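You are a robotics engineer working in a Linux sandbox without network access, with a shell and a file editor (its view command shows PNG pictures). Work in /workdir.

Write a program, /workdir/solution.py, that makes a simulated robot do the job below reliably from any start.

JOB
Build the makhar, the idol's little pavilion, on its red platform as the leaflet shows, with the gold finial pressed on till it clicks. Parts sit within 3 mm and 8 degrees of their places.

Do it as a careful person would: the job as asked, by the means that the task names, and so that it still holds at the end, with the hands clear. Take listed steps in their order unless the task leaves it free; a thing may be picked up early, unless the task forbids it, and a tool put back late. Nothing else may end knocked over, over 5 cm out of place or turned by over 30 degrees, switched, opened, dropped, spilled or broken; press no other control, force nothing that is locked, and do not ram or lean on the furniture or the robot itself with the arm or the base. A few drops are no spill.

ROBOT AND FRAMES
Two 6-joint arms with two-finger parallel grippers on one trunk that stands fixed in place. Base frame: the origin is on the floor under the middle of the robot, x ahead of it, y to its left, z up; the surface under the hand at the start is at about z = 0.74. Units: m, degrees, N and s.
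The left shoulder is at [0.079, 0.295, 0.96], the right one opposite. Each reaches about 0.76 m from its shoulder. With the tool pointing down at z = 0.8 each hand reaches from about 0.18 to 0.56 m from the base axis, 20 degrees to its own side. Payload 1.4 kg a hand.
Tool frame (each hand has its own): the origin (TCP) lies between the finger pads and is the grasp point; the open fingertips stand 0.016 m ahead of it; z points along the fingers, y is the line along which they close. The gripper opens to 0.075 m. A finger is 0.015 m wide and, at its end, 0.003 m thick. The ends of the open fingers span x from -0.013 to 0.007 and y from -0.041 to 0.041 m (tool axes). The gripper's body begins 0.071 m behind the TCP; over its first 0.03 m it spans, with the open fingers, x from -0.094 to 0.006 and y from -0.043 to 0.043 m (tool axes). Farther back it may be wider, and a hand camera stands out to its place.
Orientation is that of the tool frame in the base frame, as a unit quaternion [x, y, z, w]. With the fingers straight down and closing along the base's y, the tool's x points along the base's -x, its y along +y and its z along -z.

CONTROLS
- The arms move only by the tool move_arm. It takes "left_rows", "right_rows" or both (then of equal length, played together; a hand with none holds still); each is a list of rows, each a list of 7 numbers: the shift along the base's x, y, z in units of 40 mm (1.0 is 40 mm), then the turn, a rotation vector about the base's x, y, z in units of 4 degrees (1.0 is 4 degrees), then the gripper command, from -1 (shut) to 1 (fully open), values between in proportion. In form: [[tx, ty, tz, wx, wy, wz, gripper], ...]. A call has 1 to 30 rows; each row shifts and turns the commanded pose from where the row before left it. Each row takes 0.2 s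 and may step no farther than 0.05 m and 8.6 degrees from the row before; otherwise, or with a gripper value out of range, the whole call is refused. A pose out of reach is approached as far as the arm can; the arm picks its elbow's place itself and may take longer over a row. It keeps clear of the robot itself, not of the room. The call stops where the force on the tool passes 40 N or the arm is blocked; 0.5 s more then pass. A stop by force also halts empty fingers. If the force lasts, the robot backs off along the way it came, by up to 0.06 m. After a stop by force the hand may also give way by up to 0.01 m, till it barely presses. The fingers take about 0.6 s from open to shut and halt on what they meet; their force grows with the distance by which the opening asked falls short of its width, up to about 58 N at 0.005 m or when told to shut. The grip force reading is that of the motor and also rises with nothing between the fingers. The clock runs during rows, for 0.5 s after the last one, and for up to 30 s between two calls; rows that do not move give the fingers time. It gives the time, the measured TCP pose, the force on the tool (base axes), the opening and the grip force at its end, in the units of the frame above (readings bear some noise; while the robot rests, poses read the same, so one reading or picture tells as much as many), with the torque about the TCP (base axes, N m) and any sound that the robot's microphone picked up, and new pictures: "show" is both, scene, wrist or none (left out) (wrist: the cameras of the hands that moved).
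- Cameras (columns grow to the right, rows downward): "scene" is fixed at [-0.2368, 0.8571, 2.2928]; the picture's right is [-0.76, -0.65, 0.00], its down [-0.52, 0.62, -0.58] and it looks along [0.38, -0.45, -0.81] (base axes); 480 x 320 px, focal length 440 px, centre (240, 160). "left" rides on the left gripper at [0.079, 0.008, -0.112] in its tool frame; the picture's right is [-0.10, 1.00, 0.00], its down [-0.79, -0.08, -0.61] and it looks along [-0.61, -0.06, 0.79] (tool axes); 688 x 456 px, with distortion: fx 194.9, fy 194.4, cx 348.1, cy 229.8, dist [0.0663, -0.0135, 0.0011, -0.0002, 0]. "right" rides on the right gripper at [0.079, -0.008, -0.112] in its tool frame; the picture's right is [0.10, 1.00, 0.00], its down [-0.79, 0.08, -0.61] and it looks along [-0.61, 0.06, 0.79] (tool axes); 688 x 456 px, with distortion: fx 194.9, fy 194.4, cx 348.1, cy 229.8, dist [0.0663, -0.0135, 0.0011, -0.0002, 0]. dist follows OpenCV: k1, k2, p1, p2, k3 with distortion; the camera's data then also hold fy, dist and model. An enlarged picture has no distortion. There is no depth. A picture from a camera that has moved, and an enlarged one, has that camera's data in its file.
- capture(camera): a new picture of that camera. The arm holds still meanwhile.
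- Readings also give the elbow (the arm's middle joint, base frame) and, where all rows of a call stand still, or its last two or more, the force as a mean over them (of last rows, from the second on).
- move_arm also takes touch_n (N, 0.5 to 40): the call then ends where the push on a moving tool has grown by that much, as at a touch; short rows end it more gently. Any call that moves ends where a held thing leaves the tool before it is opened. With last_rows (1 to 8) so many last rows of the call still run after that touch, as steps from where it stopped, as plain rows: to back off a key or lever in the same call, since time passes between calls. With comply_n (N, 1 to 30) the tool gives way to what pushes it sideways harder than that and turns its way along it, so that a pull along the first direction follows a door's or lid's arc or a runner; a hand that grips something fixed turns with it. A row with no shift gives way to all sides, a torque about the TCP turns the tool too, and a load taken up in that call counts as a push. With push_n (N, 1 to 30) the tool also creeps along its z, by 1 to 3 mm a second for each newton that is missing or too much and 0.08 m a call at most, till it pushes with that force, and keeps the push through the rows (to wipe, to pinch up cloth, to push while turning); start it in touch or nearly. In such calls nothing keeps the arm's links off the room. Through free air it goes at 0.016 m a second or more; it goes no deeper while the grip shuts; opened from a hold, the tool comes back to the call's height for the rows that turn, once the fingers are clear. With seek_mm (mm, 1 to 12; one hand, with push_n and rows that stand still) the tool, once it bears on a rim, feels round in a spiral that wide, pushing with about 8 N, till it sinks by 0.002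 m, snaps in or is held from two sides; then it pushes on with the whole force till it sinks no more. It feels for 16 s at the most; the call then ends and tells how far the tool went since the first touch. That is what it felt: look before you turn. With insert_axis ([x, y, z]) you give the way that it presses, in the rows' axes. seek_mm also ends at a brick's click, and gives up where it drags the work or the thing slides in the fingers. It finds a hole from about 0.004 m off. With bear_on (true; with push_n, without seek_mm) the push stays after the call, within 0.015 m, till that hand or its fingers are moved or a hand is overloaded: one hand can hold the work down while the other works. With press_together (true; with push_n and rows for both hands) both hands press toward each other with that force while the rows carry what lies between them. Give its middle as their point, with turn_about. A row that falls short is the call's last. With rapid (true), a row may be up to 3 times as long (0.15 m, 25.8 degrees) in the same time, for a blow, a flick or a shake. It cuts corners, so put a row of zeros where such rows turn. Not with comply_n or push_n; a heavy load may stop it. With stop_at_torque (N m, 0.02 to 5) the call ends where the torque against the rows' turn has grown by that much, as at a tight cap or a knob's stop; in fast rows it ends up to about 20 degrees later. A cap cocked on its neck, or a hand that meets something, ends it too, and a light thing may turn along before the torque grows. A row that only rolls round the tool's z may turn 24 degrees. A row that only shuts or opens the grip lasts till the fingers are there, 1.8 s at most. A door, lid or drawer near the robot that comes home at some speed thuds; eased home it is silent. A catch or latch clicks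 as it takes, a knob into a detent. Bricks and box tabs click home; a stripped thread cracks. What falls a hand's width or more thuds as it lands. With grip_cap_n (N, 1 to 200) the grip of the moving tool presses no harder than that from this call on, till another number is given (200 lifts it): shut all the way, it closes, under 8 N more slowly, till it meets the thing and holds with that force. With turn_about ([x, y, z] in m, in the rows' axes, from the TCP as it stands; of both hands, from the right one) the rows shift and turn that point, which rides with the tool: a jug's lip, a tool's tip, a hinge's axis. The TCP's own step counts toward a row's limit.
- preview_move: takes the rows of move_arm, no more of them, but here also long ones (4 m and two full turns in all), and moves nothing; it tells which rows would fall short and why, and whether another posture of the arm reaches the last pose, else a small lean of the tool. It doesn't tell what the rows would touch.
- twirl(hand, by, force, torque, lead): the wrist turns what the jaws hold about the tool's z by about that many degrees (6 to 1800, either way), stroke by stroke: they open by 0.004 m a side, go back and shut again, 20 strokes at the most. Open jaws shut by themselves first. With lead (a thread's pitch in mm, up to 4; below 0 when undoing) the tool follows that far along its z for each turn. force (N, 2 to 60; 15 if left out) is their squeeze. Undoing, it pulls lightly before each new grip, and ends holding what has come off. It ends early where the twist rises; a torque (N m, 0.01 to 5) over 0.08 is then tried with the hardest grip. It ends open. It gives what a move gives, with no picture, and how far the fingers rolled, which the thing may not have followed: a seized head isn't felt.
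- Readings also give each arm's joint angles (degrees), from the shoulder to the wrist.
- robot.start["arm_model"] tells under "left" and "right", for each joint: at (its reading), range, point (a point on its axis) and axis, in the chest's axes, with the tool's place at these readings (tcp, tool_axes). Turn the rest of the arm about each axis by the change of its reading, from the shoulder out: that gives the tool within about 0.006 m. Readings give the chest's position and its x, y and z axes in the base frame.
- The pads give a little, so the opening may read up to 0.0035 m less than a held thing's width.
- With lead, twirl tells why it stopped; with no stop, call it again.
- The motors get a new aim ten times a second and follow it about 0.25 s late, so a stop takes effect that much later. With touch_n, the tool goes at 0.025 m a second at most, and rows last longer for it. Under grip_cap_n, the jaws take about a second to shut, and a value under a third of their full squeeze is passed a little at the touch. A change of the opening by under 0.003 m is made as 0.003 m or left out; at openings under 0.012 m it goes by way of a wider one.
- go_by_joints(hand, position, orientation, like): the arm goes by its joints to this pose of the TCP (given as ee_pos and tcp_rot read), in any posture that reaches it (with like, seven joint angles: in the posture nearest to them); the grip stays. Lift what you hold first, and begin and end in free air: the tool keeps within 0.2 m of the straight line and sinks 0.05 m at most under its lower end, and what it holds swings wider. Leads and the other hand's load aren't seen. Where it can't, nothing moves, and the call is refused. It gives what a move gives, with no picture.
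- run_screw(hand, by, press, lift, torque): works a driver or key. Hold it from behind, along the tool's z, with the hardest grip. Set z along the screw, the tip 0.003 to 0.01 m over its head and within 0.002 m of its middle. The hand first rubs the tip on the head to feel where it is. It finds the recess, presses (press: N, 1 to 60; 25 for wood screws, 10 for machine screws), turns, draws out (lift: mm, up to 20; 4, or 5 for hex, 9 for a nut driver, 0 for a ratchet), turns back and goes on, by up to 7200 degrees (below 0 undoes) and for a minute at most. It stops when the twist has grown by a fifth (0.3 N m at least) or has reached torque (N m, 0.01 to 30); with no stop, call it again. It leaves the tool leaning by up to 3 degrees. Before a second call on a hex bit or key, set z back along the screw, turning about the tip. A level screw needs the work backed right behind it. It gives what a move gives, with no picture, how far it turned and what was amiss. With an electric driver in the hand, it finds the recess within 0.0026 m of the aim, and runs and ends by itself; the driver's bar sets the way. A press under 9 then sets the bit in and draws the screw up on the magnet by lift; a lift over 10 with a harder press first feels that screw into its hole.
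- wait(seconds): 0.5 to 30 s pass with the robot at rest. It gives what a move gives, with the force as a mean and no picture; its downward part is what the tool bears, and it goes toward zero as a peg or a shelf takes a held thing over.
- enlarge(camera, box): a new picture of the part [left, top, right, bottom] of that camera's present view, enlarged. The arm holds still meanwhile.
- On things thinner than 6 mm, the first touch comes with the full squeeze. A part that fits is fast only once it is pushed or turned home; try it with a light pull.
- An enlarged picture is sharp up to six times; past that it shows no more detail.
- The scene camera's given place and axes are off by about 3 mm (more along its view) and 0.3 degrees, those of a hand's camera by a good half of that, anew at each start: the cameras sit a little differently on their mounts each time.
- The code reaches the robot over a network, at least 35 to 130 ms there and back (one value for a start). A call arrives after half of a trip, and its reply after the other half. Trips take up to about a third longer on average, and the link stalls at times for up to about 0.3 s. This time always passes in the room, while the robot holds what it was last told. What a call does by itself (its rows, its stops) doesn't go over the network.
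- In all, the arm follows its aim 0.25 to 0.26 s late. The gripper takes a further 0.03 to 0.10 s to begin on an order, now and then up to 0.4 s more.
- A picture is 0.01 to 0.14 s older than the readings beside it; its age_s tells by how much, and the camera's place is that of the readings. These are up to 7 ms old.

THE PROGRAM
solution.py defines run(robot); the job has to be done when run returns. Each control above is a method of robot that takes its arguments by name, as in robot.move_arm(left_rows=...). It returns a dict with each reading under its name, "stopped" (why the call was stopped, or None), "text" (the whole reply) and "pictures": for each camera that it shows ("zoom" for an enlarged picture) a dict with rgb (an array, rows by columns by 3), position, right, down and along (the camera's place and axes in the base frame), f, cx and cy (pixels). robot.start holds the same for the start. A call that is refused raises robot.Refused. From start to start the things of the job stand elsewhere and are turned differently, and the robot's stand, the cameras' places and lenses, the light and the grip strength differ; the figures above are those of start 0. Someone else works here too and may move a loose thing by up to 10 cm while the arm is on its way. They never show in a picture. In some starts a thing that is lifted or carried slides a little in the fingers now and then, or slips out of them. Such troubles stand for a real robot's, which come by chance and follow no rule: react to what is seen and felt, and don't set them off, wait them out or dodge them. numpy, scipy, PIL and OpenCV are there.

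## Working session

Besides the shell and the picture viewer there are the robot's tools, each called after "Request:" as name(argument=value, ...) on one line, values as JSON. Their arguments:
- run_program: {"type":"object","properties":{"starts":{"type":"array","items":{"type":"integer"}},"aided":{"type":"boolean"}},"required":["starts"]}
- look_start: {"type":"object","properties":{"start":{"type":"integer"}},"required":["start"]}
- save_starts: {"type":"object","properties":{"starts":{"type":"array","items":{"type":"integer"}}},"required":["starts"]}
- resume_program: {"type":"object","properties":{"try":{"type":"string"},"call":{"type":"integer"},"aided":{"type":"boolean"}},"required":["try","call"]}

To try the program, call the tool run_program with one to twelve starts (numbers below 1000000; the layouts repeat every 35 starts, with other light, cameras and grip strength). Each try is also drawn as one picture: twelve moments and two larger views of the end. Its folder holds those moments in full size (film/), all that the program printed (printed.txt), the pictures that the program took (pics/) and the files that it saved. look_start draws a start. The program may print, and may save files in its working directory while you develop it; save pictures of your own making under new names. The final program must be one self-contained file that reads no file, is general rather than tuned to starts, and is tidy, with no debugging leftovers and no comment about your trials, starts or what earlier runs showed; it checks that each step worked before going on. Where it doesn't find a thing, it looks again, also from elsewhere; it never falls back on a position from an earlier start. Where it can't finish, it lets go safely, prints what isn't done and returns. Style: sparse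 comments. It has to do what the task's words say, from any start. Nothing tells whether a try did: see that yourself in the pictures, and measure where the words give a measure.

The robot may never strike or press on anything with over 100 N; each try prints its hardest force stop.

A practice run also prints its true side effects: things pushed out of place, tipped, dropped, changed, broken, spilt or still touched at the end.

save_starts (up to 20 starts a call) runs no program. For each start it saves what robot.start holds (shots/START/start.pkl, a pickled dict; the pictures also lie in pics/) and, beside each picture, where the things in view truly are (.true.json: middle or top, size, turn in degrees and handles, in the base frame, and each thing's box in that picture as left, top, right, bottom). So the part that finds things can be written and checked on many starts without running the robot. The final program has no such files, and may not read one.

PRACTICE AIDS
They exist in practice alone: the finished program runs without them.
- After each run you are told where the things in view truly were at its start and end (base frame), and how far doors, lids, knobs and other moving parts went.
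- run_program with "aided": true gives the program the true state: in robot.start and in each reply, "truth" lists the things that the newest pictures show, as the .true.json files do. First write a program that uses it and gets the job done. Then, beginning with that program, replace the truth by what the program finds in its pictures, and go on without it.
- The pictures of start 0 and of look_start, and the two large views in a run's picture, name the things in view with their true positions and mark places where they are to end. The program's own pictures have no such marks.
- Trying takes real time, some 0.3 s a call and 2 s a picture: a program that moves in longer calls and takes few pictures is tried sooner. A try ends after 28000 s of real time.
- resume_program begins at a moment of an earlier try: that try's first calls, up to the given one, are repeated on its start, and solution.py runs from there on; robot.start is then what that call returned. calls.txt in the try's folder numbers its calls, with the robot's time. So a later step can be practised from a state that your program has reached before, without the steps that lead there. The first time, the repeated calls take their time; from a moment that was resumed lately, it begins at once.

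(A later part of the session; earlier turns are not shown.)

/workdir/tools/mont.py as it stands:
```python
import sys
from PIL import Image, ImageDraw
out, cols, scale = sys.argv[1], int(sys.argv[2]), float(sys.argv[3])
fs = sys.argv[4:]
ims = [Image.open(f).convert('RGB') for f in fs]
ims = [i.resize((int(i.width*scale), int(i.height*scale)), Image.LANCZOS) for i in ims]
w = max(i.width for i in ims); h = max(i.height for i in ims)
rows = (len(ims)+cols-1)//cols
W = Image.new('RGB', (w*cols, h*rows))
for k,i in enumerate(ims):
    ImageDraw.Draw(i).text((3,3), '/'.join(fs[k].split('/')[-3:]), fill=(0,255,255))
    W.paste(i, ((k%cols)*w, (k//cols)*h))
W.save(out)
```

Request:
run_program(starts=[89,54,67,44,48])

```text
start 89: the program ran to its end; ended at 682 s after 709 calls; force stops 0; side effects: none; picture: runs/029_start89/film.png
truly, at the start (base frame, m): red platform middle [0.524, -0.09, 0.759], turned -101.0 degrees; yellow seat middle [0.353, 0.09, 0.761], turned -90.0 degrees; green back panel middle [0.483, -0.485, 0.812], turned 0.0 degrees; green railing middle [0.438, -0.275, 0.779], turned -90.0 degrees; green railing middle [0.438, -0.375, 0.779], turned -90.0 degrees; cream pillar middle [0.61, -0.495, 0.859], turned -90.0 degrees; cream pillar middle [0.61, -0.415, 0.859], turned -90.0 degrees; cream pillar middle [0.61, -0.335, 0.859], turned -90.0 degrees; cream pillar middle [0.61, -0.255, 0.859], turned -90.0 degrees; red beam middle [0.334, -0.325, 0.766], turned -90.0 degrees; orange arch middle [0.493, -0.33, 0.783], turned -90.0 degrees; red beam middle [0.388, -0.325, 0.766], turned -90.0 degrees; orange arch middle [0.582, -0.323, 0.778], turned -90.0 degrees; red roof middle [0.543, 0.165, 0.794], turned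 -90.0 degrees; yellow corner dome middle [0.276, 0.374, 0.752], turned 19.0 degrees; yellow corner dome middle [0.423, 0.386, 0.752], turned -15.0 degrees
truly, at the end (base frame, m): red platform middle [0.524, -0.09, 0.759], turned -101.0 degrees; yellow seat middle [0.529, -0.091, 0.777], turned 168.0 degrees; green back panel middle [0.578, -0.1, 0.816], turned 79.0 degrees; green railing middle [0.508, -0.166, 0.783], turned 169.0 degrees; green railing middle [0.539, -0.013, 0.783], turned -11.0 degrees; cream pillar middle [0.486, -0.003, 0.858], turned -40.0 degrees; cream pillar middle [0.563, -0.177, 0.858], turned -57.0 degrees; cream pillar middle [0.593, -0.024, 0.858], turned -86.0 degrees; cream pillar middle [0.455, -0.155, 0.858], turned -117.0 degrees; red beam middle [0.54, -0.013, 0.924], turned -11.0 degrees; orange arch middle [0.578, -0.1, 0.916], turned -101.0 degrees; red beam middle [0.509, -0.167, 0.924], turned -11.0 degrees; orange arch middle [0.47, -0.08, 0.916], turned -101.0 degrees; red roof middle [0.543, 0.165, 0.794], turned -90.0 degrees; yellow corner dome middle [0.276, 0.374, 0.752], turned 19.0 degrees; yellow corner dome middle [0.423, 0.386, 0.752], turned -15.0 degrees

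start 54: the program ran to its end; ended at 746 s after 721 calls; force stops 0; side effects: none; picture: runs/029_start54/film.png
truly, at the start (base frame, m): red platform middle [0.524, -0.09, 0.759], turned -101.0 degrees; yellow seat middle [0.353, 0.09, 0.761], turned -90.0 degrees; green back panel middle [0.483, -0.485, 0.812], turned 0.0 degrees; green railing middle [0.438, -0.275, 0.779], turned -90.0 degrees; green railing middle [0.438, -0.375, 0.779], turned -90.0 degrees; cream pillar middle [0.61, -0.495, 0.859], turned -90.0 degrees; cream pillar middle [0.61, -0.415, 0.859], turned -90.0 degrees; cream pillar middle [0.61, -0.335, 0.859], turned -90.0 degrees; cream pillar middle [0.61, -0.255, 0.859], turned -90.0 degrees; red beam middle [0.334, -0.325, 0.766], turned -90.0 degrees; orange arch middle [0.493, -0.33, 0.783], turned -90.0 degrees; red beam middle [0.388, -0.325, 0.766], turned -90.0 degrees; orange arch middle [0.582, -0.323, 0.778], turned -90.0 degrees; red roof middle [0.543, 0.165, 0.794], turned -90.0 degrees; yellow corner dome middle [0.276, 0.374, 0.752], turned 19.0 degrees; yellow corner dome middle [0.423, 0.386, 0.752], turned -15.0 degrees
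truly, at the end (base frame, m): red platform middle [0.524, -0.09, 0.759], turned -101.0 degrees; yellow seat middle [0.529, -0.091, 0.777], turned 169.0 degrees; green back panel middle [0.578, -0.101, 0.816], turned 79.0 degrees; green railing middle [0.509, -0.166, 0.783], turned 169.0 degrees; green railing middle [0.54, -0.014, 0.783], turned -11.0 degrees; cream pillar middle [0.486, -0.003, 0.857], turned -41.0 degrees; cream pillar middle [0.563, -0.177, 0.857], turned -55.0 degrees; cream pillar middle [0.593, -0.024, 0.857], turned -86.0 degrees; cream pillar middle [0.455, -0.156, 0.858], turned -117.0 degrees; red beam middle [0.539, -0.014, 0.924], turned -11.0 degrees; orange arch middle [0.578, -0.101, 0.916], turned -101.0 degrees; red beam middle [0.509, -0.166, 0.924], turned -11.0 degrees; orange arch middle [0.59, -0.32, 0.77], turned -90.0 degrees; red roof middle [0.543, 0.165, 0.794], turned -90.0 degrees; yellow corner dome middle [0.276, 0.374, 0.752], turned 19.0 degrees; yellow corner dome middle [0.423, 0.386, 0.752], turned -15.0 degrees
Not finished: the arch couldn't be put in place. Not in place: ['arch', 'roof', 'corner dome', 'corner dome', 'corner dome', 'corner dome', 'orange dome', 'green dome', 'finial']

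start 67: the program ran to its end; ended at 2128 s after 2444 calls; force stops 0; side effects: none; picture: runs/029_start67/film.png
truly, at the start (base frame, m): red platform middle [0.516, 0.005, 0.759], turned 78.0 degrees; yellow seat middle [0.35, 0.198, 0.761], turned -90.0 degrees; green back panel middle [0.483, -0.385, 0.812], turned 0.0 degrees; green railing middle [0.438, -0.175, 0.779], turned -90.0 degrees; green railing middle [0.438, -0.275, 0.779], turned -90.0 degrees; cream pillar middle [0.61, -0.395, 0.859], turned -90.0 degrees; cream pillar middle [0.61, -0.315, 0.859], turned -90.0 degrees; cream pillar middle [0.61, -0.235, 0.859], turned -90.0 degrees; cream pillar middle [0.61, -0.155, 0.859], turned -90.0 degrees; red beam middle [0.334, -0.225, 0.766], turned -90.0 degrees; orange arch middle [0.493, -0.23, 0.783], turned -90.0 degrees; red beam middle [0.388, -0.225, 0.766], turned -90.0 degrees; orange arch middle [0.549, -0.23, 0.783], turned -90.0 degrees; red roof middle [0.539, 0.275, 0.794], turned -90.0 degrees; yellow corner dome middle [0.414, 0.355, 0.768], turned 152.0 degrees; yellow corner dome middle [0.465, 0.412, 0.768], turned 147.0 degrees
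truly, at the end (base frame, m): red platform middle [0.516, 0.005, 0.759], turned 78.0 degrees; yellow seat middle [0.511, 0.006, 0.777], turned 168.0 degrees; green back panel middle [0.462, 0.017, 0.816], turned 78.0 degrees; green railing middle [0.534, 0.081, 0.783], turned -13.0 degrees; green railing middle [0.499, -0.071, 0.783], turned -13.0 degrees; cream pillar middle [0.48, 0.093, 0.857], turned -60.0 degrees; cream pillar middle [0.553, -0.083, 0.857], turned -75.0 degrees; cream pillar middle [0.446, -0.059, 0.857], turned -27.0 degrees; cream pillar middle [0.587, 0.069, 0.857], turned -32.0 degrees; red beam middle [0.534, 0.081, 0.924], turned -13.0 degrees; orange arch middle [0.57, -0.007, 0.915], turned -102.0 degrees; red beam middle [0.5, -0.071, 0.924], turned 167.0 degrees; orange arch middle [0.544, 0.551, 0.748], turned -45.0 degrees; red roof middle [0.539, 0.275, 0.794], turned -90.0 degrees; yellow corner dome middle [0.414, 0.355, 0.768], turned 152.0 degrees; yellow corner dome middle [0.465, 0.412, 0.768], turned 147.0 degrees
Not finished: the arch couldn't be put in place. Not in place: ['arch', 'arch', 'roof', 'corner dome', 'corner dome', 'corner dome', 'corner dome', 'orange dome', 'green dome', 'finial']

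start 44: the program ran to its end; ended at 633 s after 661 calls; force stops 0; side effects: none; picture: runs/029_start44/film.png
truly, at the start (base frame, m): red platform middle [0.482, 0.07, 0.759], turned 15.0 degrees; yellow seat middle [0.354, 0.246, 0.76], turned 57.0 degrees; green back panel middle [0.533, -0.335, 0.812], turned 0.0 degrees; green railing middle [0.488, -0.125, 0.779], turned -90.0 degrees; green railing middle [0.488, -0.225, 0.779], turned -90.0 degrees; cream pillar middle [0.66, -0.345, 0.859], turned -90.0 degrees; cream pillar middle [0.66, -0.265, 0.859], turned -90.0 degrees; cream pillar middle [0.66, -0.185, 0.859], turned -90.0 degrees; cream pillar middle [0.66, -0.105, 0.859], turned -90.0 degrees; red beam middle [0.384, -0.175, 0.766], turned -90.0 degrees; orange arch middle [0.422, -0.288, 0.765], turned 4.0 degrees; red beam middle [0.438, -0.175, 0.766], turned -90.0 degrees; orange arch middle [0.599, -0.18, 0.783], turned -90.0 degrees; red roof middle [0.593, 0.315, 0.794], turned -90.0 degrees; yellow corner dome middle [0.576, 0.45, 0.768], turned 160.0 degrees; yellow corner dome middle [0.394, 0.472, 0.768], turned 67.0 degrees
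truly, at the end (base frame, m): red platform middle [0.483, 0.07, 0.759], turned 15.0 degrees; yellow seat middle [0.481, 0.075, 0.777], turned 16.0 degrees; green back panel middle [0.468, 0.123, 0.816], turned 15.0 degrees; green railing middle [0.558, 0.091, 0.783], turned -75.0 degrees; green railing middle [0.407, 0.05, 0.783], turned 105.0 degrees; cream pillar middle [0.422, -0.004, 0.857], turned -75.0 degrees; cream pillar middle [0.572, 0.037, 0.858], turned -60.0 degrees; cream pillar middle [0.393, 0.103, 0.857], turned -55.0 degrees; cream pillar middle [0.543, 0.143, 0.858], turned -36.0 degrees; red beam middle [0.71, 0.032, 0.746], turned -86.0 degrees; orange arch middle [0.422, -0.288, 0.765], turned 4.0 degrees; red beam middle [0.557, 0.09, 0.924], turned -75.0 degrees; orange arch middle [0.599, -0.18, 0.783], turned -90.0 degrees; red roof middle [0.593, 0.315, 0.794], turned -90.0 degrees; yellow corner dome middle [0.576, 0.45, 0.768], turned 160.0 degrees; yellow corner dome middle [0.444, 0.425, 0.768], turned 67.0 degrees
Not finished: the beam couldn't be put in place. Not in place: ['beam', 'arch', 'arch', 'roof', 'corner dome', 'corner dome', 'corner dome', 'corner dome', 'orange dome', 'green dome', 'finial']

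start 48: the program ran to its end; ended at 256 s after 290 calls; force stops 0; side effects: none; picture: runs/029_start48/film.png
truly, at the start (base frame, m): red platform middle [0.527, 0.056, 0.759], turned -88.0 degrees; yellow seat middle [0.353, 0.24, 0.761], turned -90.0 degrees; green back panel middle [0.483, -0.335, 0.812], turned 0.0 degrees; green railing middle [0.438, -0.125, 0.779], turned -90.0 degrees; green railing middle [0.438, -0.225, 0.779], turned -90.0 degrees; cream pillar middle [0.61, -0.345, 0.859], turned -90.0 degrees; cream pillar middle [0.61, -0.265, 0.859], turned -90.0 degrees; cream pillar middle [0.61, -0.185, 0.859], turned -90.0 degrees; cream pillar middle [0.61, -0.105, 0.859], turned -90.0 degrees; red beam middle [0.334, -0.175, 0.766], turned -90.0 degrees; orange arch middle [0.493, -0.18, 0.783], turned -90.0 degrees; red beam middle [0.388, -0.175, 0.766], turned -90.0 degrees; orange arch middle [0.549, -0.18, 0.783], turned -90.0 degrees; red roof middle [0.543, 0.315, 0.794], turned -90.0 degrees; yellow corner dome middle [0.354, 0.487, 0.768], turned 0.0 degrees; yellow corner dome middle [0.51, 0.558, 0.756], turned -109.0 degrees
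truly, at the end (base frame, m): red platform middle [0.527, 0.056, 0.759], turned -88.0 degrees; yellow seat middle [0.531, 0.056, 0.777], turned 2.0 degrees; green back panel middle [0.417, -0.163, 0.772], turned 17.0 degrees; green railing middle [0.523, 0.134, 0.783], turned 2.0 degrees; green railing middle [0.529, -0.022, 0.783], turned -178.0 degrees; cream pillar middle [0.61, -0.345, 0.859], turned -90.0 degrees; cream pillar middle [0.61, -0.265, 0.859], turned -90.0 degrees; cream pillar middle [0.61, -0.185, 0.859], turned -90.0 degrees; cream pillar middle [0.61, -0.105, 0.859], turned -90.0 degrees; red beam middle [0.334, -0.175, 0.766], turned -90.0 degrees; orange arch middle [0.494, -0.181, 0.783], turned -90.0 degrees; red beam middle [0.387, -0.175, 0.766], turned -92.0 degrees; orange arch middle [0.549, -0.18, 0.783], turned -90.0 degrees; red roof middle [0.543, 0.315, 0.794], turned -90.0 degrees; yellow corner dome middle [0.354, 0.487, 0.768], turned 0.0 degrees; yellow corner dome middle [0.51, 0.558, 0.756], turned -109.0 degrees
Not finished: the back panel couldn't be put in place. Not in place: ['back panel', 'pillar', 'pillar', 'pillar', 'pillar', 'beam', 'beam', 'arch', 'arch', 'roof', 'corner dome', 'corner dome', 'corner dome', 'corner dome', 'orange dome', 'green dome', 'finial']
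```

```bash
cd /workdir; cat tools/log.sh; grep -E "PICK|TROUBLE|PLAN|CHECKPOINT|TEXT|DOWN|INSERT|WIDTH|HELD" runs/029_start54/out.txt | awk '$1>500' | cut -c1-200 | head -60; echo; grep -E "PICK|TROUBLE|PLAN|CHECKPOINT|TEXT|DOWN|INSERT|WIDTH|HELD" runs/029_start89/out.txt | awk '$1>540' | cut -c1-200 | head -60
```

```text
#!/bin/bash
# log.sh run_start from to [regex]
awk -v a=$2 -v b=$3 '$1>=a && $1<=b' /workdir/runs/$1/out.txt | sed -E 's/^([0-9]+ STEP [a-z]+ [01]) .*\|/\1/; s/ +/ /g; s/\[ /[/g; s/ \]/]/g; s/share //' | grep -E "${4:-.}" | cut -c1-160
527 CHECKPOINT arch real 755 cpu 31 sim 467
527 PLAN arch [1.8, 4.3]
527 PICK arch right rest [ 0.49 -0.35  0.81] lean 30 grasp [25.9   0.   13.56] [-0.5   0.   -0.87]
535 WIDTH 21.1 for 22.0
538 HELD [0.68 0.09] width 21.1
538 INSERT arch right [0.   0.06 0.19] lean 30 [  6.94  48.59  53.78  67.42  28.48 110.76]
562 CHECKPOINT arch real 833 cpu 34 sim 512
562 PLAN arch [6.5]
562 PICK arch right rest [ 0.57 -0.36  0.8 ] lean 69 grasp [-37.26  19.79   6.  ] [ 0.13 -0.99 -0.  ]
572 WIDTH 0.0 for 12.0
575 TROUBLE the grip on the arch failed
575 PLAN arch [7.2]
575 PICK arch right rest [ 0.57 -0.29  0.8 ] lean 68 grasp [34.52 20.03  6.  ] [ 0.13 -0.99 -0.  ]
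585 WIDTH 0.0 for 12.0
588 TROUBLE the grip on the arch failed
588 PLAN arch [8.5]
588 PICK arch right rest [ 0.57 -0.31  0.8 ] lean 67 grasp [ 2.26 19.79  6.  ] [-0.13 -0.99 -0.  ]
594 WIDTH 0.0 for 12.0
597 TROUBLE the grip on the arch failed
597 PLAN arch [8.6]
597 PICK arch right rest [ 0.57 -0.36  0.8 ] lean 68 grasp [-38.59  19.41   6.  ] [ 0.26 -0.97 -0.  ]
607 WIDTH 0.0 for 12.0
610 TROUBLE the grip on the arch failed
610 PLAN arch [10.1]
610 PICK arch right rest [ 0.58 -0.28  0.8 ] lean 68 grasp [34.52 20.03  6.  ] [ 0.13 -0.99 -0.  ]
622 WIDTH 0.0 for 12.0
625 TROUBLE the grip on the arch failed
625 PLAN arch [10.8]
625 PICK arch right rest [ 0.57 -0.36  0.8 ] lean 68 grasp [-38.59  19.41   6.  ] [ 0.26 -0.97 -0.  ]
634 WIDTH 0.0 for 12.0
637 TROUBLE the grip on the arch failed
637 PLAN arch [11.8]
637 PICK arch right rest [ 0.57 -0.32  0.8 ] lean 69 grasp [ 2.26 19.79  6.  ] [-0.13 -0.99 -0.  ]
647 WIDTH 0.0 for 12.0
650 TROUBLE the grip on the arch failed
650 PLAN arch [12.6]
650 PICK arch right rest [ 0.57 -0.36  0.8 ] lean 68 grasp [-38.59  19.41   6.  ] [ 0.26 -0.97 -0.  ]
659 WIDTH 0.0 for 12.0
662 TROUBLE the grip on the arch failed
662 PLAN arch [13.0]
662 PICK arch right rest [ 0.58 -0.28  0.8 ] lean 69 grasp [34.52 20.03  6.  ] [ 0.13 -0.99 -0.  ]
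675 WIDTH 0.0 for 12.0
678 TROUBLE the grip on the arch failed
678 PLAN arch [14.7]
678 PICK arch right rest [ 0.57 -0.36  0.8 ] lean 68 grasp [-38.59  19.41   6.  ] [ 0.26 -0.97 -0.  ]
687 WIDTH 0.0 for 12.0
690 TROUBLE the grip on the arch failed
690 PLAN arch [15.5]
690 PICK arch right rest [ 0.58 -0.28  0.8 ] lean 71 grasp [34.52 20.03  6.  ] [ 0.13 -0.99 -0.  ]
699 WIDTH 0.0 for 12.0
702 TROUBLE the grip on the arch failed
702 PLAN arch [16.7]
702 PICK arch right rest [ 0.57 -0.36  0.8 ] lean 70 grasp [-38.59  19.41   6.  ] [ 0.26 -0.97 -0.  ]
714 WIDTH 0.0 for 12.0
717 TROUBLE the grip on the arch failed

568 CHECKPOINT arch real 802 cpu 30 sim 510
568 PLAN arch [1.8, 4.2]
568 PICK arch right rest [ 0.49 -0.36  0.81] lean 30 grasp [25.9  -0.   13.56] [-0.5   0.   -0.87]
575 WIDTH 21.1 for 22.0
578 HELD [1.53 0.22] width 21.1
578 INSERT arch right [0.   0.06 0.19] lean 30 [  6.63  48.59  54.21  66.99  28.64 110.78]
609 CHECKPOINT arch real 885 cpu 33 sim 558
609 PLAN arch [6.4]
609 PICK arch right rest [ 0.57 -0.36  0.8 ] lean 69 grasp [-37.26  19.79   6.  ] [ 0.13 -0.99  0.  ]
623 WIDTH 0.0 for 12.0
626 TROUBLE the grip on the arch failed
626 PLAN arch [6.9]
626 PICK arch right rest [ 0.57 -0.29  0.8 ] lean 64 grasp [34.52 20.03  6.  ] [ 0.13 -0.99  0.  ]
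639 WIDTH 0.0 for 12.0
642 TROUBLE the grip on the arch failed
642 PLAN arch [8.9]
642 PICK arch right rest [ 0.56 -0.36  0.8 ] lean 64 grasp [-38.59  19.41   6.  ] [ 0.26 -0.97  0.  ]
653 WIDTH 0.0 for 12.0
656 TROUBLE the grip on the arch failed
656 PLAN arch [8.8]
656 PICK arch right rest [ 0.57 -0.32  0.8 ] lean 65 grasp [ 2.26 19.79  6.  ] [-0.13 -0.99  0.  ]
665 TROUBLE the arch has moved
665 PLAN arch [2.9]
665 PICK arch right rest [ 0.58 -0.32  0.8 ] lean 41 grasp [-2.26 19.79  6.  ] [ 0.13 -0.99  0.  ]
674 WIDTH 11.0 for 12.0
677 HELD [0.57 0.56] width 11.0
677 INSERT arch right [ 0.   -0.06  0.19] lean 91 [ 52.13  37.93 132.75 -81.59 -56.19 -90.5 ]
709 CHECKPOINT roof real 1025 cpu 40 sim 681
```

```bash
cd /workdir; tools/log.sh 029_start54 562 590; grep -E "LOOK .* arch|IDENT.*arch" runs/029_start54/out.txt | head -12 | cut -c1-200; grep "LOOK .* arch" runs/029_start89/out.txt | awk '$1>609' | cut -c1-160 | head -12
```

```text
562 LOOK left arch 0.91 n 143 q 0.84 s 4 [0.09 1.32 -1.13 0.35 -0.47 0.] #247
562 PLACED arch [1.29 0.17] [-0.72 1.05 -0.17 -0.03 -0.15 -0.05] 0
562 CHECKPOINT arch real 833 cpu 34 sim 512
562 PLAN arch [6.5]
562 PICK arch right rest [0.57 -0.36 0.8] lean 69 grasp [-37.26 19.79 6.] [0.13 -0.99 -0.]
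566 TRAVEL right 4 [0.54 -0.36 0.82] [1.44 -1.21 -0.16 -0.02 -0.07 0.26] care 1
567 LOOK right arch 0.89 n 138 q 0.60 s 44 [-3.99 0.29 -5.84 0.54 0.61 -0.19] MISS #248
568 STEP right 0 [0.02 -2.3 1.63 0.24 -0.2 0.04]
569 LOOK right arch 0.80 n 128 q 0.66 s 5 [-6.38 -2.62 -4.77 -2.28 1.44 -6.16] 3 #249
570 STEP right 0 [0.65 -0.78 0.31 -0. 0.17 0.13]
571 STEP right 0 [-0.6 -0.13 1.12 -0.12 -0.05 -0.03]
572 WIDTH 0.0 for 12.0
574 STEP right 0 [2.31 0.88 1.36 0.01 0.04 0.18]
575 STEP right 0 [0.73 -1.66 0.4 0.08 0.12 -0.09]
575 TROUBLE the grip on the arch failed
575 PLAN arch [7.2]
575 PICK arch right rest [0.57 -0.29 0.8] lean 68 grasp [34.52 20.03 6.] [0.13 -0.99 -0.]
579 TRAVEL right 4 [0.53 -0.29 0.81] [0.1 -2.45 0.06 0.1 -0.06 -0.02] care 1
580 LOOK right arch 0.71 n 124 q 0.68 s 8 [0.85 5.01 -2.06 1.37 1.05 1.66] #250
581 STEP right 0 [0.06 -2.12 0.4 -0.21 -0. -0.15]
582 LOOK right arch 0.58 n 102 q 0.75 s 3 [0.21 0.69 -0.47 0.18 0.12 0.48] #251
583 STEP right 0 [0.2 -0.58 -0.24 0.23 -0.16 -0.11]
584 STEP right 0 [-0.33 -1.07 1.43 0.17 -0.15 0.06]
585 WIDTH 0.0 for 12.0
587 STEP right 0 [0.72 0.76 0.03 0.19 0.14 0.15]
588 STEP right 0 [1.39 -1.86 0.9 0.47 0.12 -0.14]
588 TROUBLE the grip on the arch failed
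588 PLAN arch [8.5]
588 PICK arch right rest [0.57 -0.31 0.8] lean 67 grasp [2.26 19.79 6.] [-0.13 -0.99 -0.]
589 TRAVEL right 2 [0.53 -0.31 0.81] [0.78 -2.79 -2.27 0.12 0.36 -0.15] care 1
590 LOOK right arch 0.65 n 130 q 0.64 s 1 [2.08 -0.4 0. 0.14 -1.02 0.17] #252
30 LOOK right arch share 0.80 n 180 q 0.94 s 0 [-0.48  0.09  0.33  0.19  0.2   0.17]  #25
30 LOOK right arch share 0.72 n 163 q 0.88 s 65 [33.82  7.69 -6.29 -0.19 21.34  0.13] 12 #26
46 LOOK left arch share 0.96 n 205 q 0.92 s 5 [-0.28  0.68 -0.63 -0.1  -0.08 -0.21]  #39
47 LOOK left arch share 0.84 n 146 q 0.88 s 3 [-0.32  0.1  -0.03  0.07 -0.89 -0.1 ]  #40
70 LOOK right arch share 1.00 n 207 q 0.91 s 2 [-0.7   0.32  0.95  0.08 -0.19  0.15]  #60
71 LOOK right arch share 0.89 n 162 q 0.85 s 4 [-0.15 -0.03  0.6  -0.05 -0.69 -0.07]  #61
530 LOOK right arch share 1.00 n 176 q 0.99 s 2 [-0.51 -0.19  0.54  0.29 -0.02 -0.01]  #238
532 LOOK right arch share 1.00 n 172 q 0.98 s 4 [ 0.41  0.53  0.57  0.34 -0.03  0.1 ]  #239
538 LOOK right arch share 0.86 n 111 q 0.94 s 0 [ 0.08  0.36 -0.87 -0.04 -0.12 -0.04]  #240
545 LOOK right arch share 0.86 n 112 q 0.96 s 0 [ 0.01  0.05  0.13 -0.39  0.11 -0.04]  #241
547 LOOK left arch share 0.91 n 154 q 0.80 s 3 [-1.43  0.21 -0.   -0.24  0.08  0.01]  #244
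560 LOOK right arch share 0.97 n 153 q 0.97 s 2 [ 1.15 -0.23 -2.26 -0.2   0.59  0.12]  #245
614 LOOK right arch share 0.87 n 133 q 0.65 s 8 [-9.46 -2.57 -4.84 -1.54  2.16 -7.4 ] MISS #259
616 LOOK right arch share 0.82 n 124 q 0.69 s 12 [-7.32 -0.67 -5.82 -2.53  5.05 -9.68] 6 #260
629 LOOK right arch share 0.65 n 126 q 0.68 s 8 [ 4.53  3.9  -2.8   1.11  1.03 -0.14]  #261
631 LOOK right arch share 0.64 n 111 q 0.67 s 1 [ 0.75  0.17 -0.1  -0.09  0.23 -0.28]  #262
633 LOOK right arch share 0.53 n 82 q 0.75 s 4 [ 0.26  0.23  0.9  -0.11  0.73 -0.1 ]  #263
647 LOOK right arch share 0.84 n 140 q 0.65 s 7 [ 3.49 -3.35  2.57 -0.71 -0.94  0.23]  #264
649 LOOK right arch share 0.73 n 119 q 0.68 s 4 [-0.41 -0.75 -0.17 -0.32  0.55 -0.22]  #265
661 LOOK right arch share 0.73 n 132 q 0.61 s 6 [ 2.46  0.8  -1.2   0.23  2.27 -1.97]  #266
663 LOOK right arch share 0.69 n 140 q 0.76 s 45 [-2.04  1.7  -0.83  5.86 22.47  8.14] 12 #267
670 LOOK right arch share 0.89 n 159 q 0.87 s 6 [ 1.61 -0.22 -0.33 -0.51  2.64 -1.99]  #268
672 LOOK right arch share 0.89 n 160 q 0.85 s 1 [-0.24  0.3  -0.24  0.04  0.29  0.16]  #269
677 LOOK right arch share 0.65 n 110 q 0.88 s 1 [ 0.27  0.3  -0.32  0.    0.82  0.28]  #270
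```

```bash
cd /workdir; for s in 48 44; do echo == $s; n=$(grep DROPTEST runs/029_start$s/out.txt | tail -1 | cut -d' ' -f1); grep DROPTEST runs/029_start$s/out.txt; tools/log.sh 029_start$s $((n-3)) 9999 "PICK|TROUBLE|PLAN|CHECKPOINT|TEXT|DOWN|INSERT|WIDTH|HELD|IDENT|FORGET|GAVE|END" | uniq -f1 | head -32; done
```

```text
== 48
270 DROPTEST back panel
272 TROUBLE the back panel slipped
277 IDENT left [0.45 -0.22 0.77] back panel n 115 q 0.89 s 59 tilt 87 {'back panel': 0.89} #137
283 IDENT right [0.45 -0.22 0.75] back panel n 98 q 0.73 s 12 tilt 85 {'back panel': 0.73} #140
283 PLAN back panel [inf]
283 TROUBLE no back panel can be brought to its place
286 PLAN back panel [inf]
286 TROUBLE no back panel can be brought to its place
286 PLAN back panel [inf]
286 TROUBLE no back panel can be brought to its place
286 PLAN back panel [inf]
286 TROUBLE no back panel can be brought to its place
286 PLAN back panel [inf]
286 TROUBLE no back panel can be brought to its place
286 PLAN back panel [inf]
286 TROUBLE no back panel can be brought to its place
286 PLAN back panel [inf]
286 TROUBLE no back panel can be brought to its place
286 PLAN back panel [inf]
286 TROUBLE no back panel can be brought to its place
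286 PLAN back panel [inf]
286 TROUBLE no back panel can be brought to its place
286 GAVE UP
290 END placed 3 real 395 cpu 28 sim 255 mem 156
== 44
134 DROPTEST seat
167 DROPTEST railing
587 DROPTEST beam
590 TROUBLE the beam slipped
596 IDENT right [0.72 0.02 0.74] beam n 144 q 0.95 s 1 tilt 1 {'beam': 0.95} #254
596 PLAN beam [5.2, inf]
596 PICK beam right rest [0.45 -0.19 0.77] lean 30 grasp [-6.1 0. 10.56] [0.5 -0. -0.87]
604 WIDTH 20.9 for 22.0
607 HELD [0.86 0.14] width 20.9
609 PICK beam left air [0.28 0.04 1.13] lean 66 grasp [-47.59 -0. 9.11] [0.97 0. -0.26]
617 WIDTH 21.3 for 22.0
621 HELD [0.6 0.28] width 21.3
621 INSERT beam left [0.08 0. 0.18] lean 75 [-3.2 38.39 91.27 1.13 -66.75 38.59]
654 CHECKPOINT beam real 919 cpu 40 sim 617
654 PLAN beam [inf]
654 TROUBLE no beam can be brought to its place
657 PLAN beam [inf]
657 TROUBLE no beam can be brought to its place
657 PLAN beam [inf]
657 TROUBLE no beam can be brought to its place
657 PLAN beam [inf]
657 TROUBLE no beam can be brought to its place
657 PLAN beam [inf]
657 TROUBLE no beam can be brought to its place
657 PLAN beam [inf]
657 TROUBLE no beam can be brought to its place
657 PLAN beam [inf]
657 TROUBLE no beam can be brought to its place
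657 PLAN beam [inf]
657 TROUBLE no beam can be brought to its place
657 PLAN beam [inf]
657 TROUBLE no beam can be brought to its place
657 PLAN beam [inf]
657 TROUBLE no beam can be brought to its place
657 PLAN beam [inf]
```

```bash
cd /workdir; for s in 67; do echo == $s; n=$(grep DROPTEST runs/029_start$s/out.txt | tail -1 | cut -d' ' -f1); grep DROPTEST runs/029_start$s/out.txt; tools/log.sh 029_start$s $((n-3)) 9999 "PICK|TROUBLE|PLAN|CHECKPOINT|TEXT|DOWN|INSERT|WIDTH|HELD|IDENT|FORGET|GAVE|END|BLOCKED|PLACED" | uniq -f1 | head -50; tail -1 runs/029_start$s/out.txt; done; python tools/mont.py /tmp/a.png 3 0.9 runs/029_start48/film/11* runs/029_start44/film/11* runs/029_start67/film/11*
```

```text
== 67
240 DROPTEST back panel
558 DROPTEST arch
561 TROUBLE the arch slipped
593 IDENT left [0.23 -0.23 0.78] arch n 123 q 0.48 s 1 tilt 4 {'arch': 0.5, 'orange dome': 0.45} #268
604 IDENT right [0.23 0.2 0.78] arch n 121 q 0.66 s 1 tilt 7 {'arch': 0.66, 'orange dome': 0.41} #273
638 FORGET arch
659 IDENT left [0.23 -0.23 0.78] arch n 120 q 0.50 s 0 tilt 2 {'arch': 0.5, 'orange dome': 0.45} #299
669 IDENT right [0.23 0.25 0.75] arch n 112 q 0.64 s 3 tilt 165 {'arch': 0.64, 'orange dome': 0.43} #303
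703 FORGET arch
724 IDENT left [0.23 -0.22 0.79] arch n 122 q 0.48 s 1 tilt 2 {'arch': 0.48, 'orange dome': 0.43} #329
734 IDENT right [0.22 0.21 0.78] arch n 134 q 0.45 s 1 tilt 10 {'arch': 0.48, 'orange dome': 0.39} #333
769 PLAN arch [2.1]
769 PICK arch right rest [0.56 -0.21 0.8] lean 60 grasp [17.44 0. 6.9] [0.87 0. -0.5]
779 WIDTH 21.1 for 22.0
782 HELD [2.07 0.24] width 21.1
782 INSERT arch right [0. -0.06 0.19] lean 60 [22.05 48.77 59.81 27.2 45.94 -36.28]
818 BLOCKED 51.3 of 33.0
846 BLOCKED 51.2 of 33.0
852 TROUBLE the arch has shifted in the fingers
866 IDENT left [0.23 -0.23 0.78] arch n 121 q 0.47 s 0 tilt 5 {'arch': 0.49, 'orange dome': 0.46} #380
897 IDENT left [0.23 -0.23 0.78] arch n 121 q 0.48 s 0 tilt 4 {'arch': 0.54, 'orange dome': 0.45} #392
928 IDENT left [0.23 -0.23 0.78] arch n 123 q 0.56 s 2 tilt 9 {'arch': 0.56, 'orange dome': 0.46} #404
948 PICK arch left air [0.44 0.04 1.16] lean 50 grasp [81.1 15.5 6.] [0. -1. -0.]
956 WIDTH 11.2 for 12.0
961 HELD [0.48 0.34] width 11.2
961 DOWN arch left [0.55 0.57 0.75] [0.69 0.69 0.2]
976 PLAN arch [4.0]
976 PICK arch left rest [0.53 0.6 0.77] lean 13 grasp [37.26 19.79 6.] [-0.13 -0.99 -0.]
986 WIDTH 10.9 for 12.0
989 HELD [0.25 0.2] width 10.9
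989 INSERT arch left [0. -0.06 0.19] lean 90 [-36.41 45.05 115.74 -70.77 16.89 89.82]
1023 BLOCKED 51.8 of 33.0
1053 BLOCKED 51.1 of 33.0
1083 BLOCKED 51.3 of 33.0
1113 BLOCKED 51.0 of 33.0
1143 BLOCKED 51.2 of 33.0
1173 BLOCKED 50.8 of 33.0
1174 TROUBLE the arch won't go in
1188 IDENT right [0.23 0.23 0.78] arch n 120 q 0.62 s 1 tilt 6 {'arch': 0.62, 'orange dome': 0.45} #497
1221 IDENT right [0.23 0.21 0.78] arch n 122 q 0.61 s 2 tilt 9 {'arch': 0.61, 'orange dome': 0.44} #511
1228 IDENT right [0.79 0.22 0.78] arch n 0 q 0.00 s 0 tilt 0 {'arch': 0.0} #515
1255 IDENT right [0.23 0.22 0.77] arch n 118 q 0.49 s 3 tilt 12 {'arch': 0.51, 'orange dome': 0.4} #526
1274 INSERT arch left [0. -0.06 0.19] lean 90 [-36.58 45.12 115.79 -71. 17.53 89.78]
1308 BLOCKED 51.6 of 33.0
1338 BLOCKED 51.2 of 33.0
1368 BLOCKED 51.6 of 33.0
1398 BLOCKED 51.4 of 33.0
1430 BLOCKED 52.0 of 33.0
1460 BLOCKED 51.2 of 33.0
1461 TROUBLE the arch won't go in
1475 IDENT right [0.23 0.21 0.78] arch n 173 q 0.43 s 1 tilt 8 {'arch': 0.44, 'orange dome': 0.41} #613
1482 IDENT right [0.78 0.22 0.78] arch n 0 q 0.00 s 0 tilt 0 {'arch': 0.0} #617
2444 END placed 10 real 5462 cpu 103 sim 2128 mem 196
```

View /tmp/a.png

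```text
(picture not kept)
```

```bash
cd /workdir; for f in runs/0{16,17,18,19,20,21,22,23,27,29}_*/out.txt; do n=$(grep -nE "left the tool|slipped|no longer|stayed behind|thud|shifted in" $f | head -3 | cut -d: -f2- | cut -c1-110 | tr '\n' ';'); [ -n "$n" ] && echo "$f $(grep -c DROPTEST $f) $n"; done; ls -d runs/0{16,17,18,19,20,21,22,23,27,28,29}_* | wc -l
```

```text
runs/022_start7/out.txt 0 626 TEXT stopped in row 1 (right hand): the held thing left the tool; the commanded pose is now the measured o;631 TROUBLE the arch slipped out;
runs/023_start13/out.txt 3 165 TROUBLE the railing slipped out;505 TROUBLE the beam slipped out;765 TROUBLE the corner dome slipped out;
runs/023_start18/out.txt 1 269 TROUBLE the pillar slipped out;
runs/023_start23/out.txt 3 117 TROUBLE the seat slipped out;907 TEXT None ['heard: thud'];
runs/027_start58/out.txt 2 683 TROUBLE the roof slipped;948 TROUBLE the green dome slipped;
runs/027_start90/out.txt 0 671 TROUBLE the arch has shifted in the fingers;
runs/029_start44/out.txt 3 137 TROUBLE the seat slipped;170 TROUBLE the railing slipped;590 TROUBLE the beam slipped;
runs/029_start48/out.txt 1 272 TROUBLE the back panel slipped;
runs/029_start67/out.txt 2 561 TROUBLE the arch slipped;852 TROUBLE the arch has shifted in the fingers;
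81grep: runs/016_*/out.txt: No such file or directory
grep: runs/017_*/out.txt: No such file or directory
ls: cannot access 'runs/016_*': No such file or directory
ls: cannot access 'runs/017_*': No such file or directory
```

```bash
cd /workdir; cat src/sight.py | sed -n 60,251p
```

```text
            continue
        origin, local = (eye - T[:3, 3]) @ T[:3, :3], rays[near] @ T[:3, :3]
        for solid in shape.solids:
            slope = solid.planes[:, :3] @ local.T + 1e-12
            t = -(solid.planes[:, :3] @ origin + solid.planes[:, 3])[:, None] / slope
            enter, leave = np.where(slope < 0, t, 0).max(0), np.where(slope > 0, t, 9).min(0)
            hit = (enter < leave) & (enter < depth[near])
            depth[near[hit]], paint[near[hit]] = enter[hit], solid.paint
    return depth, paint


def moved(T, centre, d):
    R = rotation(d[3:6])
    return pose(centre + d[:3] + R @ (T[:3, 3] - centre), R @ T[:3, :3])


def difference(T, centre, T2):
    """The twist about `centre` that takes T to T2."""
    D = T2 @ inv(T)
    return np.r_[apply(D, centre) - centre, rotvec(D[:3, :3])]


def camera_pose(data):
    return pose(data["position"], rotation(rotvec(np.stack([data["right"], data["down"], data["along"]], 1))))


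class Fit:
    def __init__(self, T, info=None, quality=0.0, count=0, surprise=0.0):
        self.T, self.info, self.quality, self.count, self.surprise = T, info, quality, count, surprise


class Picture:
    def __init__(self, data, T, gains=(1, 1, 1)):
        self.rgb = cv2.transform(np.ascontiguousarray(data["rgb"]), np.diag(gains).astype(float))
        self.T, self.f, self.c = T, data["f"], np.array([data["cx"], data["cy"]]) - 0.5
        self.size = np.array(self.rgb.shape[1::-1])
        self.levels, self.coarse = {}, {}

    def level(self, k):
        if k not in self.levels:
            self.levels[k] = cv2.pyrDown(self.level(k - 1)) if k else self.rgb
        return self.levels[k]

    def project(self, points):
        p = (points - self.T[:3, 3]) @ self.T[:3, :3]
        z = np.maximum(p[..., 2], 1e-3)
        return p[..., :2] / z[..., None] * self.f + self.c, z

    def rays(self, pixels):
        xy = (np.asarray(pixels, float) - self.c) / self.f
        return unit(np.concatenate([xy, np.ones_like(xy[..., :1])], -1) @ self.T[:3, :3].T)

    def on_plane(self, pixels, z):
        rays = self.rays(pixels)
        return self.T[:3, 3] + rays * (z - self.T[2, 3]) / np.minimum(rays[..., 2:], -1e-3)

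    def speckled(self, centre, radius):
        """Whether there are reddish specks round a level ring."""
        u = self.project(centre + np.vstack([r * spokes(90) for r in np.linspace(0.8, 1.2, 9) * radius]))[0]
        x, y = np.clip(u.round().astype(int), 0, self.size - 1).T
        greenness = (self.rgb[y, x, 1] + 5.0) / (self.rgb[y, x, 0] + 5.0)
        return np.percentile(greenness, 4) < 0.9 * np.median(greenness)

    def slopes(self, pixels, z):
        """Pixels per metre of motion in the room."""
        R = self.T[:3, :3]
        return (self.f * R.T[:2] - (pixels - self.c)[:, :, None] * R[:, 2]) / z[:, None, None]

    def outline(self, shape, T, others, spacing=4, most=300):
        """Visible edge samples: point, pixel, normal in the picture, paint inside, paint outside."""
        eye = self.T[:3, 3]
        e = shape.edges(apply(inv(T), eye))
        points = apply(T, e[:, :3])
        u, z = self.project(points)
        keep = (z > 0.03) & (u > 4).all(1) & (u < self.size - 5).all(1)
        e, points, u, z = e[keep], points[keep], u[keep], z[keep]
        S = self.slopes(u, z) @ T[:3, :3]
        n = unit((S @ e[:, 3:6, None])[:, ::-1, 0] * [1, -1])
        n *= np.sign((n * (S @ e[:, 6:9, None])[:, :, 0]).sum(1, keepdims=True))
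        cell = (u // spacing) @ [8, 8000] + (np.arctan2(n[:, 1], n[:, 0]) + 3.5) // 0.9
        keep = np.unique(cell, return_index=True)[1]
        keep = keep[np.linspace(0, len(keep) - 1, min(len(keep), 2 * most)).astype(int)]
        inside, outside, points, u, n = e[keep, 9].astype(int), e[keep, 10].astype(int), points[keep], u[keep], n[keep]
        depth, paint = first_hit(eye, self.rays(u + 2.0 * n * (outside == ANY)[:, None]), [(shape, T)] + others)
        far = norm(points - eye, axis=1)
        keep = np.flatnonzero((depth > far - 0.0025) & ((paint != inside) | (outside != ANY)))
        keep = keep[np.linspace(0, len(keep) - 1, min(len(keep), most)).astype(int)]
        return points[keep], u[keep], n[keep], inside[keep], outside[keep]

    def agreement(self, outline, pixels, k):
        """How well the k times halved picture shows an outline at each of many places (sample, place, xy)."""
        _, _, n, inside, outside = outline
        if k not in self.coarse:
            image = cv2.copyMakeBorder(self.level(k), 1, 1, 1, 1, cv2.BORDER_CONSTANT)
            self.coarse[k] = colour_index(image).ravel(), tone(image).reshape(-1, 3), np.array(image.shape[1::-1])
        index, tones, size = self.coarse[k]
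        a, b = (np.clip((pixels / 2 ** k + way * n[:, None] + 1.5).astype(int), 0, size - 1) @ [1, size[0]] for way in (-1.3, 1.3))
        step = np.sqrt(np.square(np.take(tones, a, 0) - np.take(tones, b, 0)) @ np.ones(3, np.float32))
        return (step / (step + 0.12) * suits(inside[:, None], outside[:, None], index[a], index[b]) * (index[b] > 0)).mean(0)

    def shifts(self, outline, spread, k, count):
        """The best shifts of a whole outline in the picture."""
        outline = [v[::1 + len(v) // 90] for v in outline]
        reach = np.ceil(np.minimum(3.3 * np.sqrt(np.diag(spread)) / 2 ** k + 1, 30))
        off = np.stack(np.meshgrid(*[np.arange(-r, r + 1) for r in reach]), -1) * 2 ** k
        score = self.agreement(outline, outline[1][:, None] + off.reshape(-1, 2), k).reshape(off.shape[:2])
        score *= np.exp(-0.02 * (off @ np.linalg.inv(spread + 4 ** k * np.eye(2)) * off).sum(-1))
        peaks = (score >= cv2.dilate(score, np.ones((5, 5)))) & (score > 0.75 * score.max())
        return off[peaks][np.argsort(-score[peaks])[:count]]

    def sweep(self, shape, T, k):
        """The best level shift of a pose: its score and the shifted pose."""
        outline = self.outline(shape, T, [], 2 ** k, 70)
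        if len(outline[0]) < 12:
            return 0, T
        off = np.stack(grid(*[np.arange(-6, 7) * shape.radius / 14] * 2, 0), 1)
        score = self.agreement(outline, self.project(outline[0][:, None] + off)[0], k)
        return score.max(), shifted(T, off[score.argmax()])

    def crossings(self, outline, k, reach):
        """The three likeliest edge positions along each normal, in pixels, and their scores."""
        _, u, n, inside, outside = outline
        steps = np.r_[-reach - 6:reach + 4]
        line = u[:, None] / 2 ** k + n[:, None] * steps[:, None]
        across = (n[:, ::-1] * [1, -1])[:, None]
        rgb = sum(cv2.remap(self.level(k), (line + s * across).astype(np.float32), None, cv2.INTER_LINEAR,
                            borderMode=cv2.BORDER_REPLICATE).astype(np.float32) for s in (-1, 0, 1)) / 3
        slope = norm((rgb[:, 7:-2] - rgb[:, 5:-4]) @ OPPONENT, axis=2)
        index, tones = colour_index(rgb), tone(rgb)
        step = norm(tones[:, 7:-2] - tones[:, 5:-4], axis=2)
        # a rim mirrors its surroundings, so the paint may show only a little farther in
        near, deep = (suits(inside[:, None], outside[:, None], inner, index[:, 8:-1]) for inner in (index[:, 4:-5], index[:, :-9]))
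        score = step ** 2 / (step ** 2 + 0.05 ** 2) * np.maximum(near, 0.6 * deep * (outside == ANY)[:, None])
        score *= np.sqrt(slope / (cv2.dilate(slope, np.ones((1, 9))) + 1e-6))
        left, mid, right = slope[:, :-2], slope[:, 1:-1], slope[:, 2:]
        score = score[:, 1:-1] * ((mid >= left) & (mid > right))
        place = steps[7:-4] + np.clip(0.5 * (right - left) / (2 * mid - left - right + 1e-6), -0.5, 0.5)
        best = np.argsort(-score, axis=1)[:, :3]
        return np.take_along_axis(place, best, 1) * 2 ** k, np.take_along_axis(score, best, 1)

    def refine(self, shape, T0, prior, d, others, passes):
        """Fits a shape's edges. `prior` is the information about its twist d from the pose T0."""
        centre = apply(T0, shape.centre)
        for k, reach in passes:
            outline = points, u, n, _, outside = self.outline(shape, moved(T0, centre, d), others, 3 + 2 * k, 140 if k else 300)
            if len(u) < 12:
                return Fit(T0)
            place, score = self.crossings(outline, k, reach)
            along = (n[:, None] @ self.slopes(*self.project(points)))[:, 0]
            # the whole silhouette, and each stretch of it, may lie a little off the model
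            stretch = ((points - centre) / shape.radius * 1.2).round() @ [16, 128, 1024] + (np.arctan2(*n.T) * 4 / np.pi).round() % 8
            J = np.hstack([along, np.cross(points - centre - d[:3], along), (outside == ANY)[:, None], stretch[:, None] == np.unique(stretch)])
            weight = np.eye(J.shape[1]) / (0.2 ** 2 + (0.1 * MM * norm(along, axis=1).mean()) ** 2)
            weight[:6, :6], weight[6, 6] = prior, weight[6, 6] / 2
            d = start = np.pad(d[:6], (0, J.shape[1] - 6))
            for sigma in np.geomspace(reach / 2.5, 0.7, 7) * 2 ** k:
                gap = place - (J @ (d - start))[:, None]
                w = score * np.exp(-0.5 * (gap / sigma) ** 2)
                w /= (w.sum(1, keepdims=True) + 0.15) * sigma ** 2
                info = (J.T * w.sum(1)) @ J + weight
                d = d + np.linalg.solve(info, J.T @ (w * gap).sum(1) - weight @ d)
        gap = place - (J @ (d - start))[:, None]
        match = (np.minimum(2.5 * score, 1) * np.exp(-0.5 * (gap / 2 ** k / 1.2) ** 2)).max(1)
        info = info[:6, :6] - info[:6, 6:] @ np.linalg.solve(info[6:, 6:], info[6:, :6])
        alone = np.linalg.solve(info - 0.7 * prior, info @ d[:6])
        fit = Fit(moved(T0, centre, alone), info - prior, match.mean(), len(u), d[:6] @ prior @ d[:6])
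        fit.detail = (outline, place, score, gap, match, d[6])  # dev
        return fit

    def fit(self, shape, T, spread, others, tries=3):
        """Finds a shape near the pose T, whose twist about its centre has the covariance `spread`."""
        outline = self.outline(shape, T, others)
        if len(outline[0]) < 12:
            return Fit(T)
        points, u = outline[:2]
        S = self.slopes(*self.project(points))
        J = np.concatenate([S, np.cross((points - apply(T, shape.centre))[:, None], S)], 2)
        mean = J.mean(0)
        shift = mean @ spread @ mean.T
        warp = np.sqrt(((J - mean) @ spread * (J - mean)).sum((1, 2)).max())
        width = np.sqrt(np.linalg.eigvalsh(shift)[1])
        finest = max(0, int(np.log2(max(np.ptp(u, axis=0).max(), 1) / 14)))
        k = min(int(np.ceil(np.log2(max(width / 6, warp / 3, 1)))), finest, 4)
        prior = np.linalg.inv(spread + 1e-10 * np.eye(6))
        starts = [np.zeros(6)]
        if width > 2.5:
            gain = spread @ mean.T @ np.linalg.inv(shift + 0.25 * 4 ** k * np.eye(2))
            starts = [gain @ s for s in self.shifts(outline, shift, k, tries)] or starts
        coarse = min(int(np.ceil(np.log2(max(warp / 4, 2 ** k / 3, 1)))), finest, 3)
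        passes = [(j, 9) for j in range(coarse, 0, -1)] + [(0, 9)] + [(0, 5)] * int(width + warp > 2.5)
        fits = [self.refine(shape, T, prior, d, others, passes) for d in starts]
        return max(fits, key=lambda f: f.quality - 0.003 * f.surprise)
```

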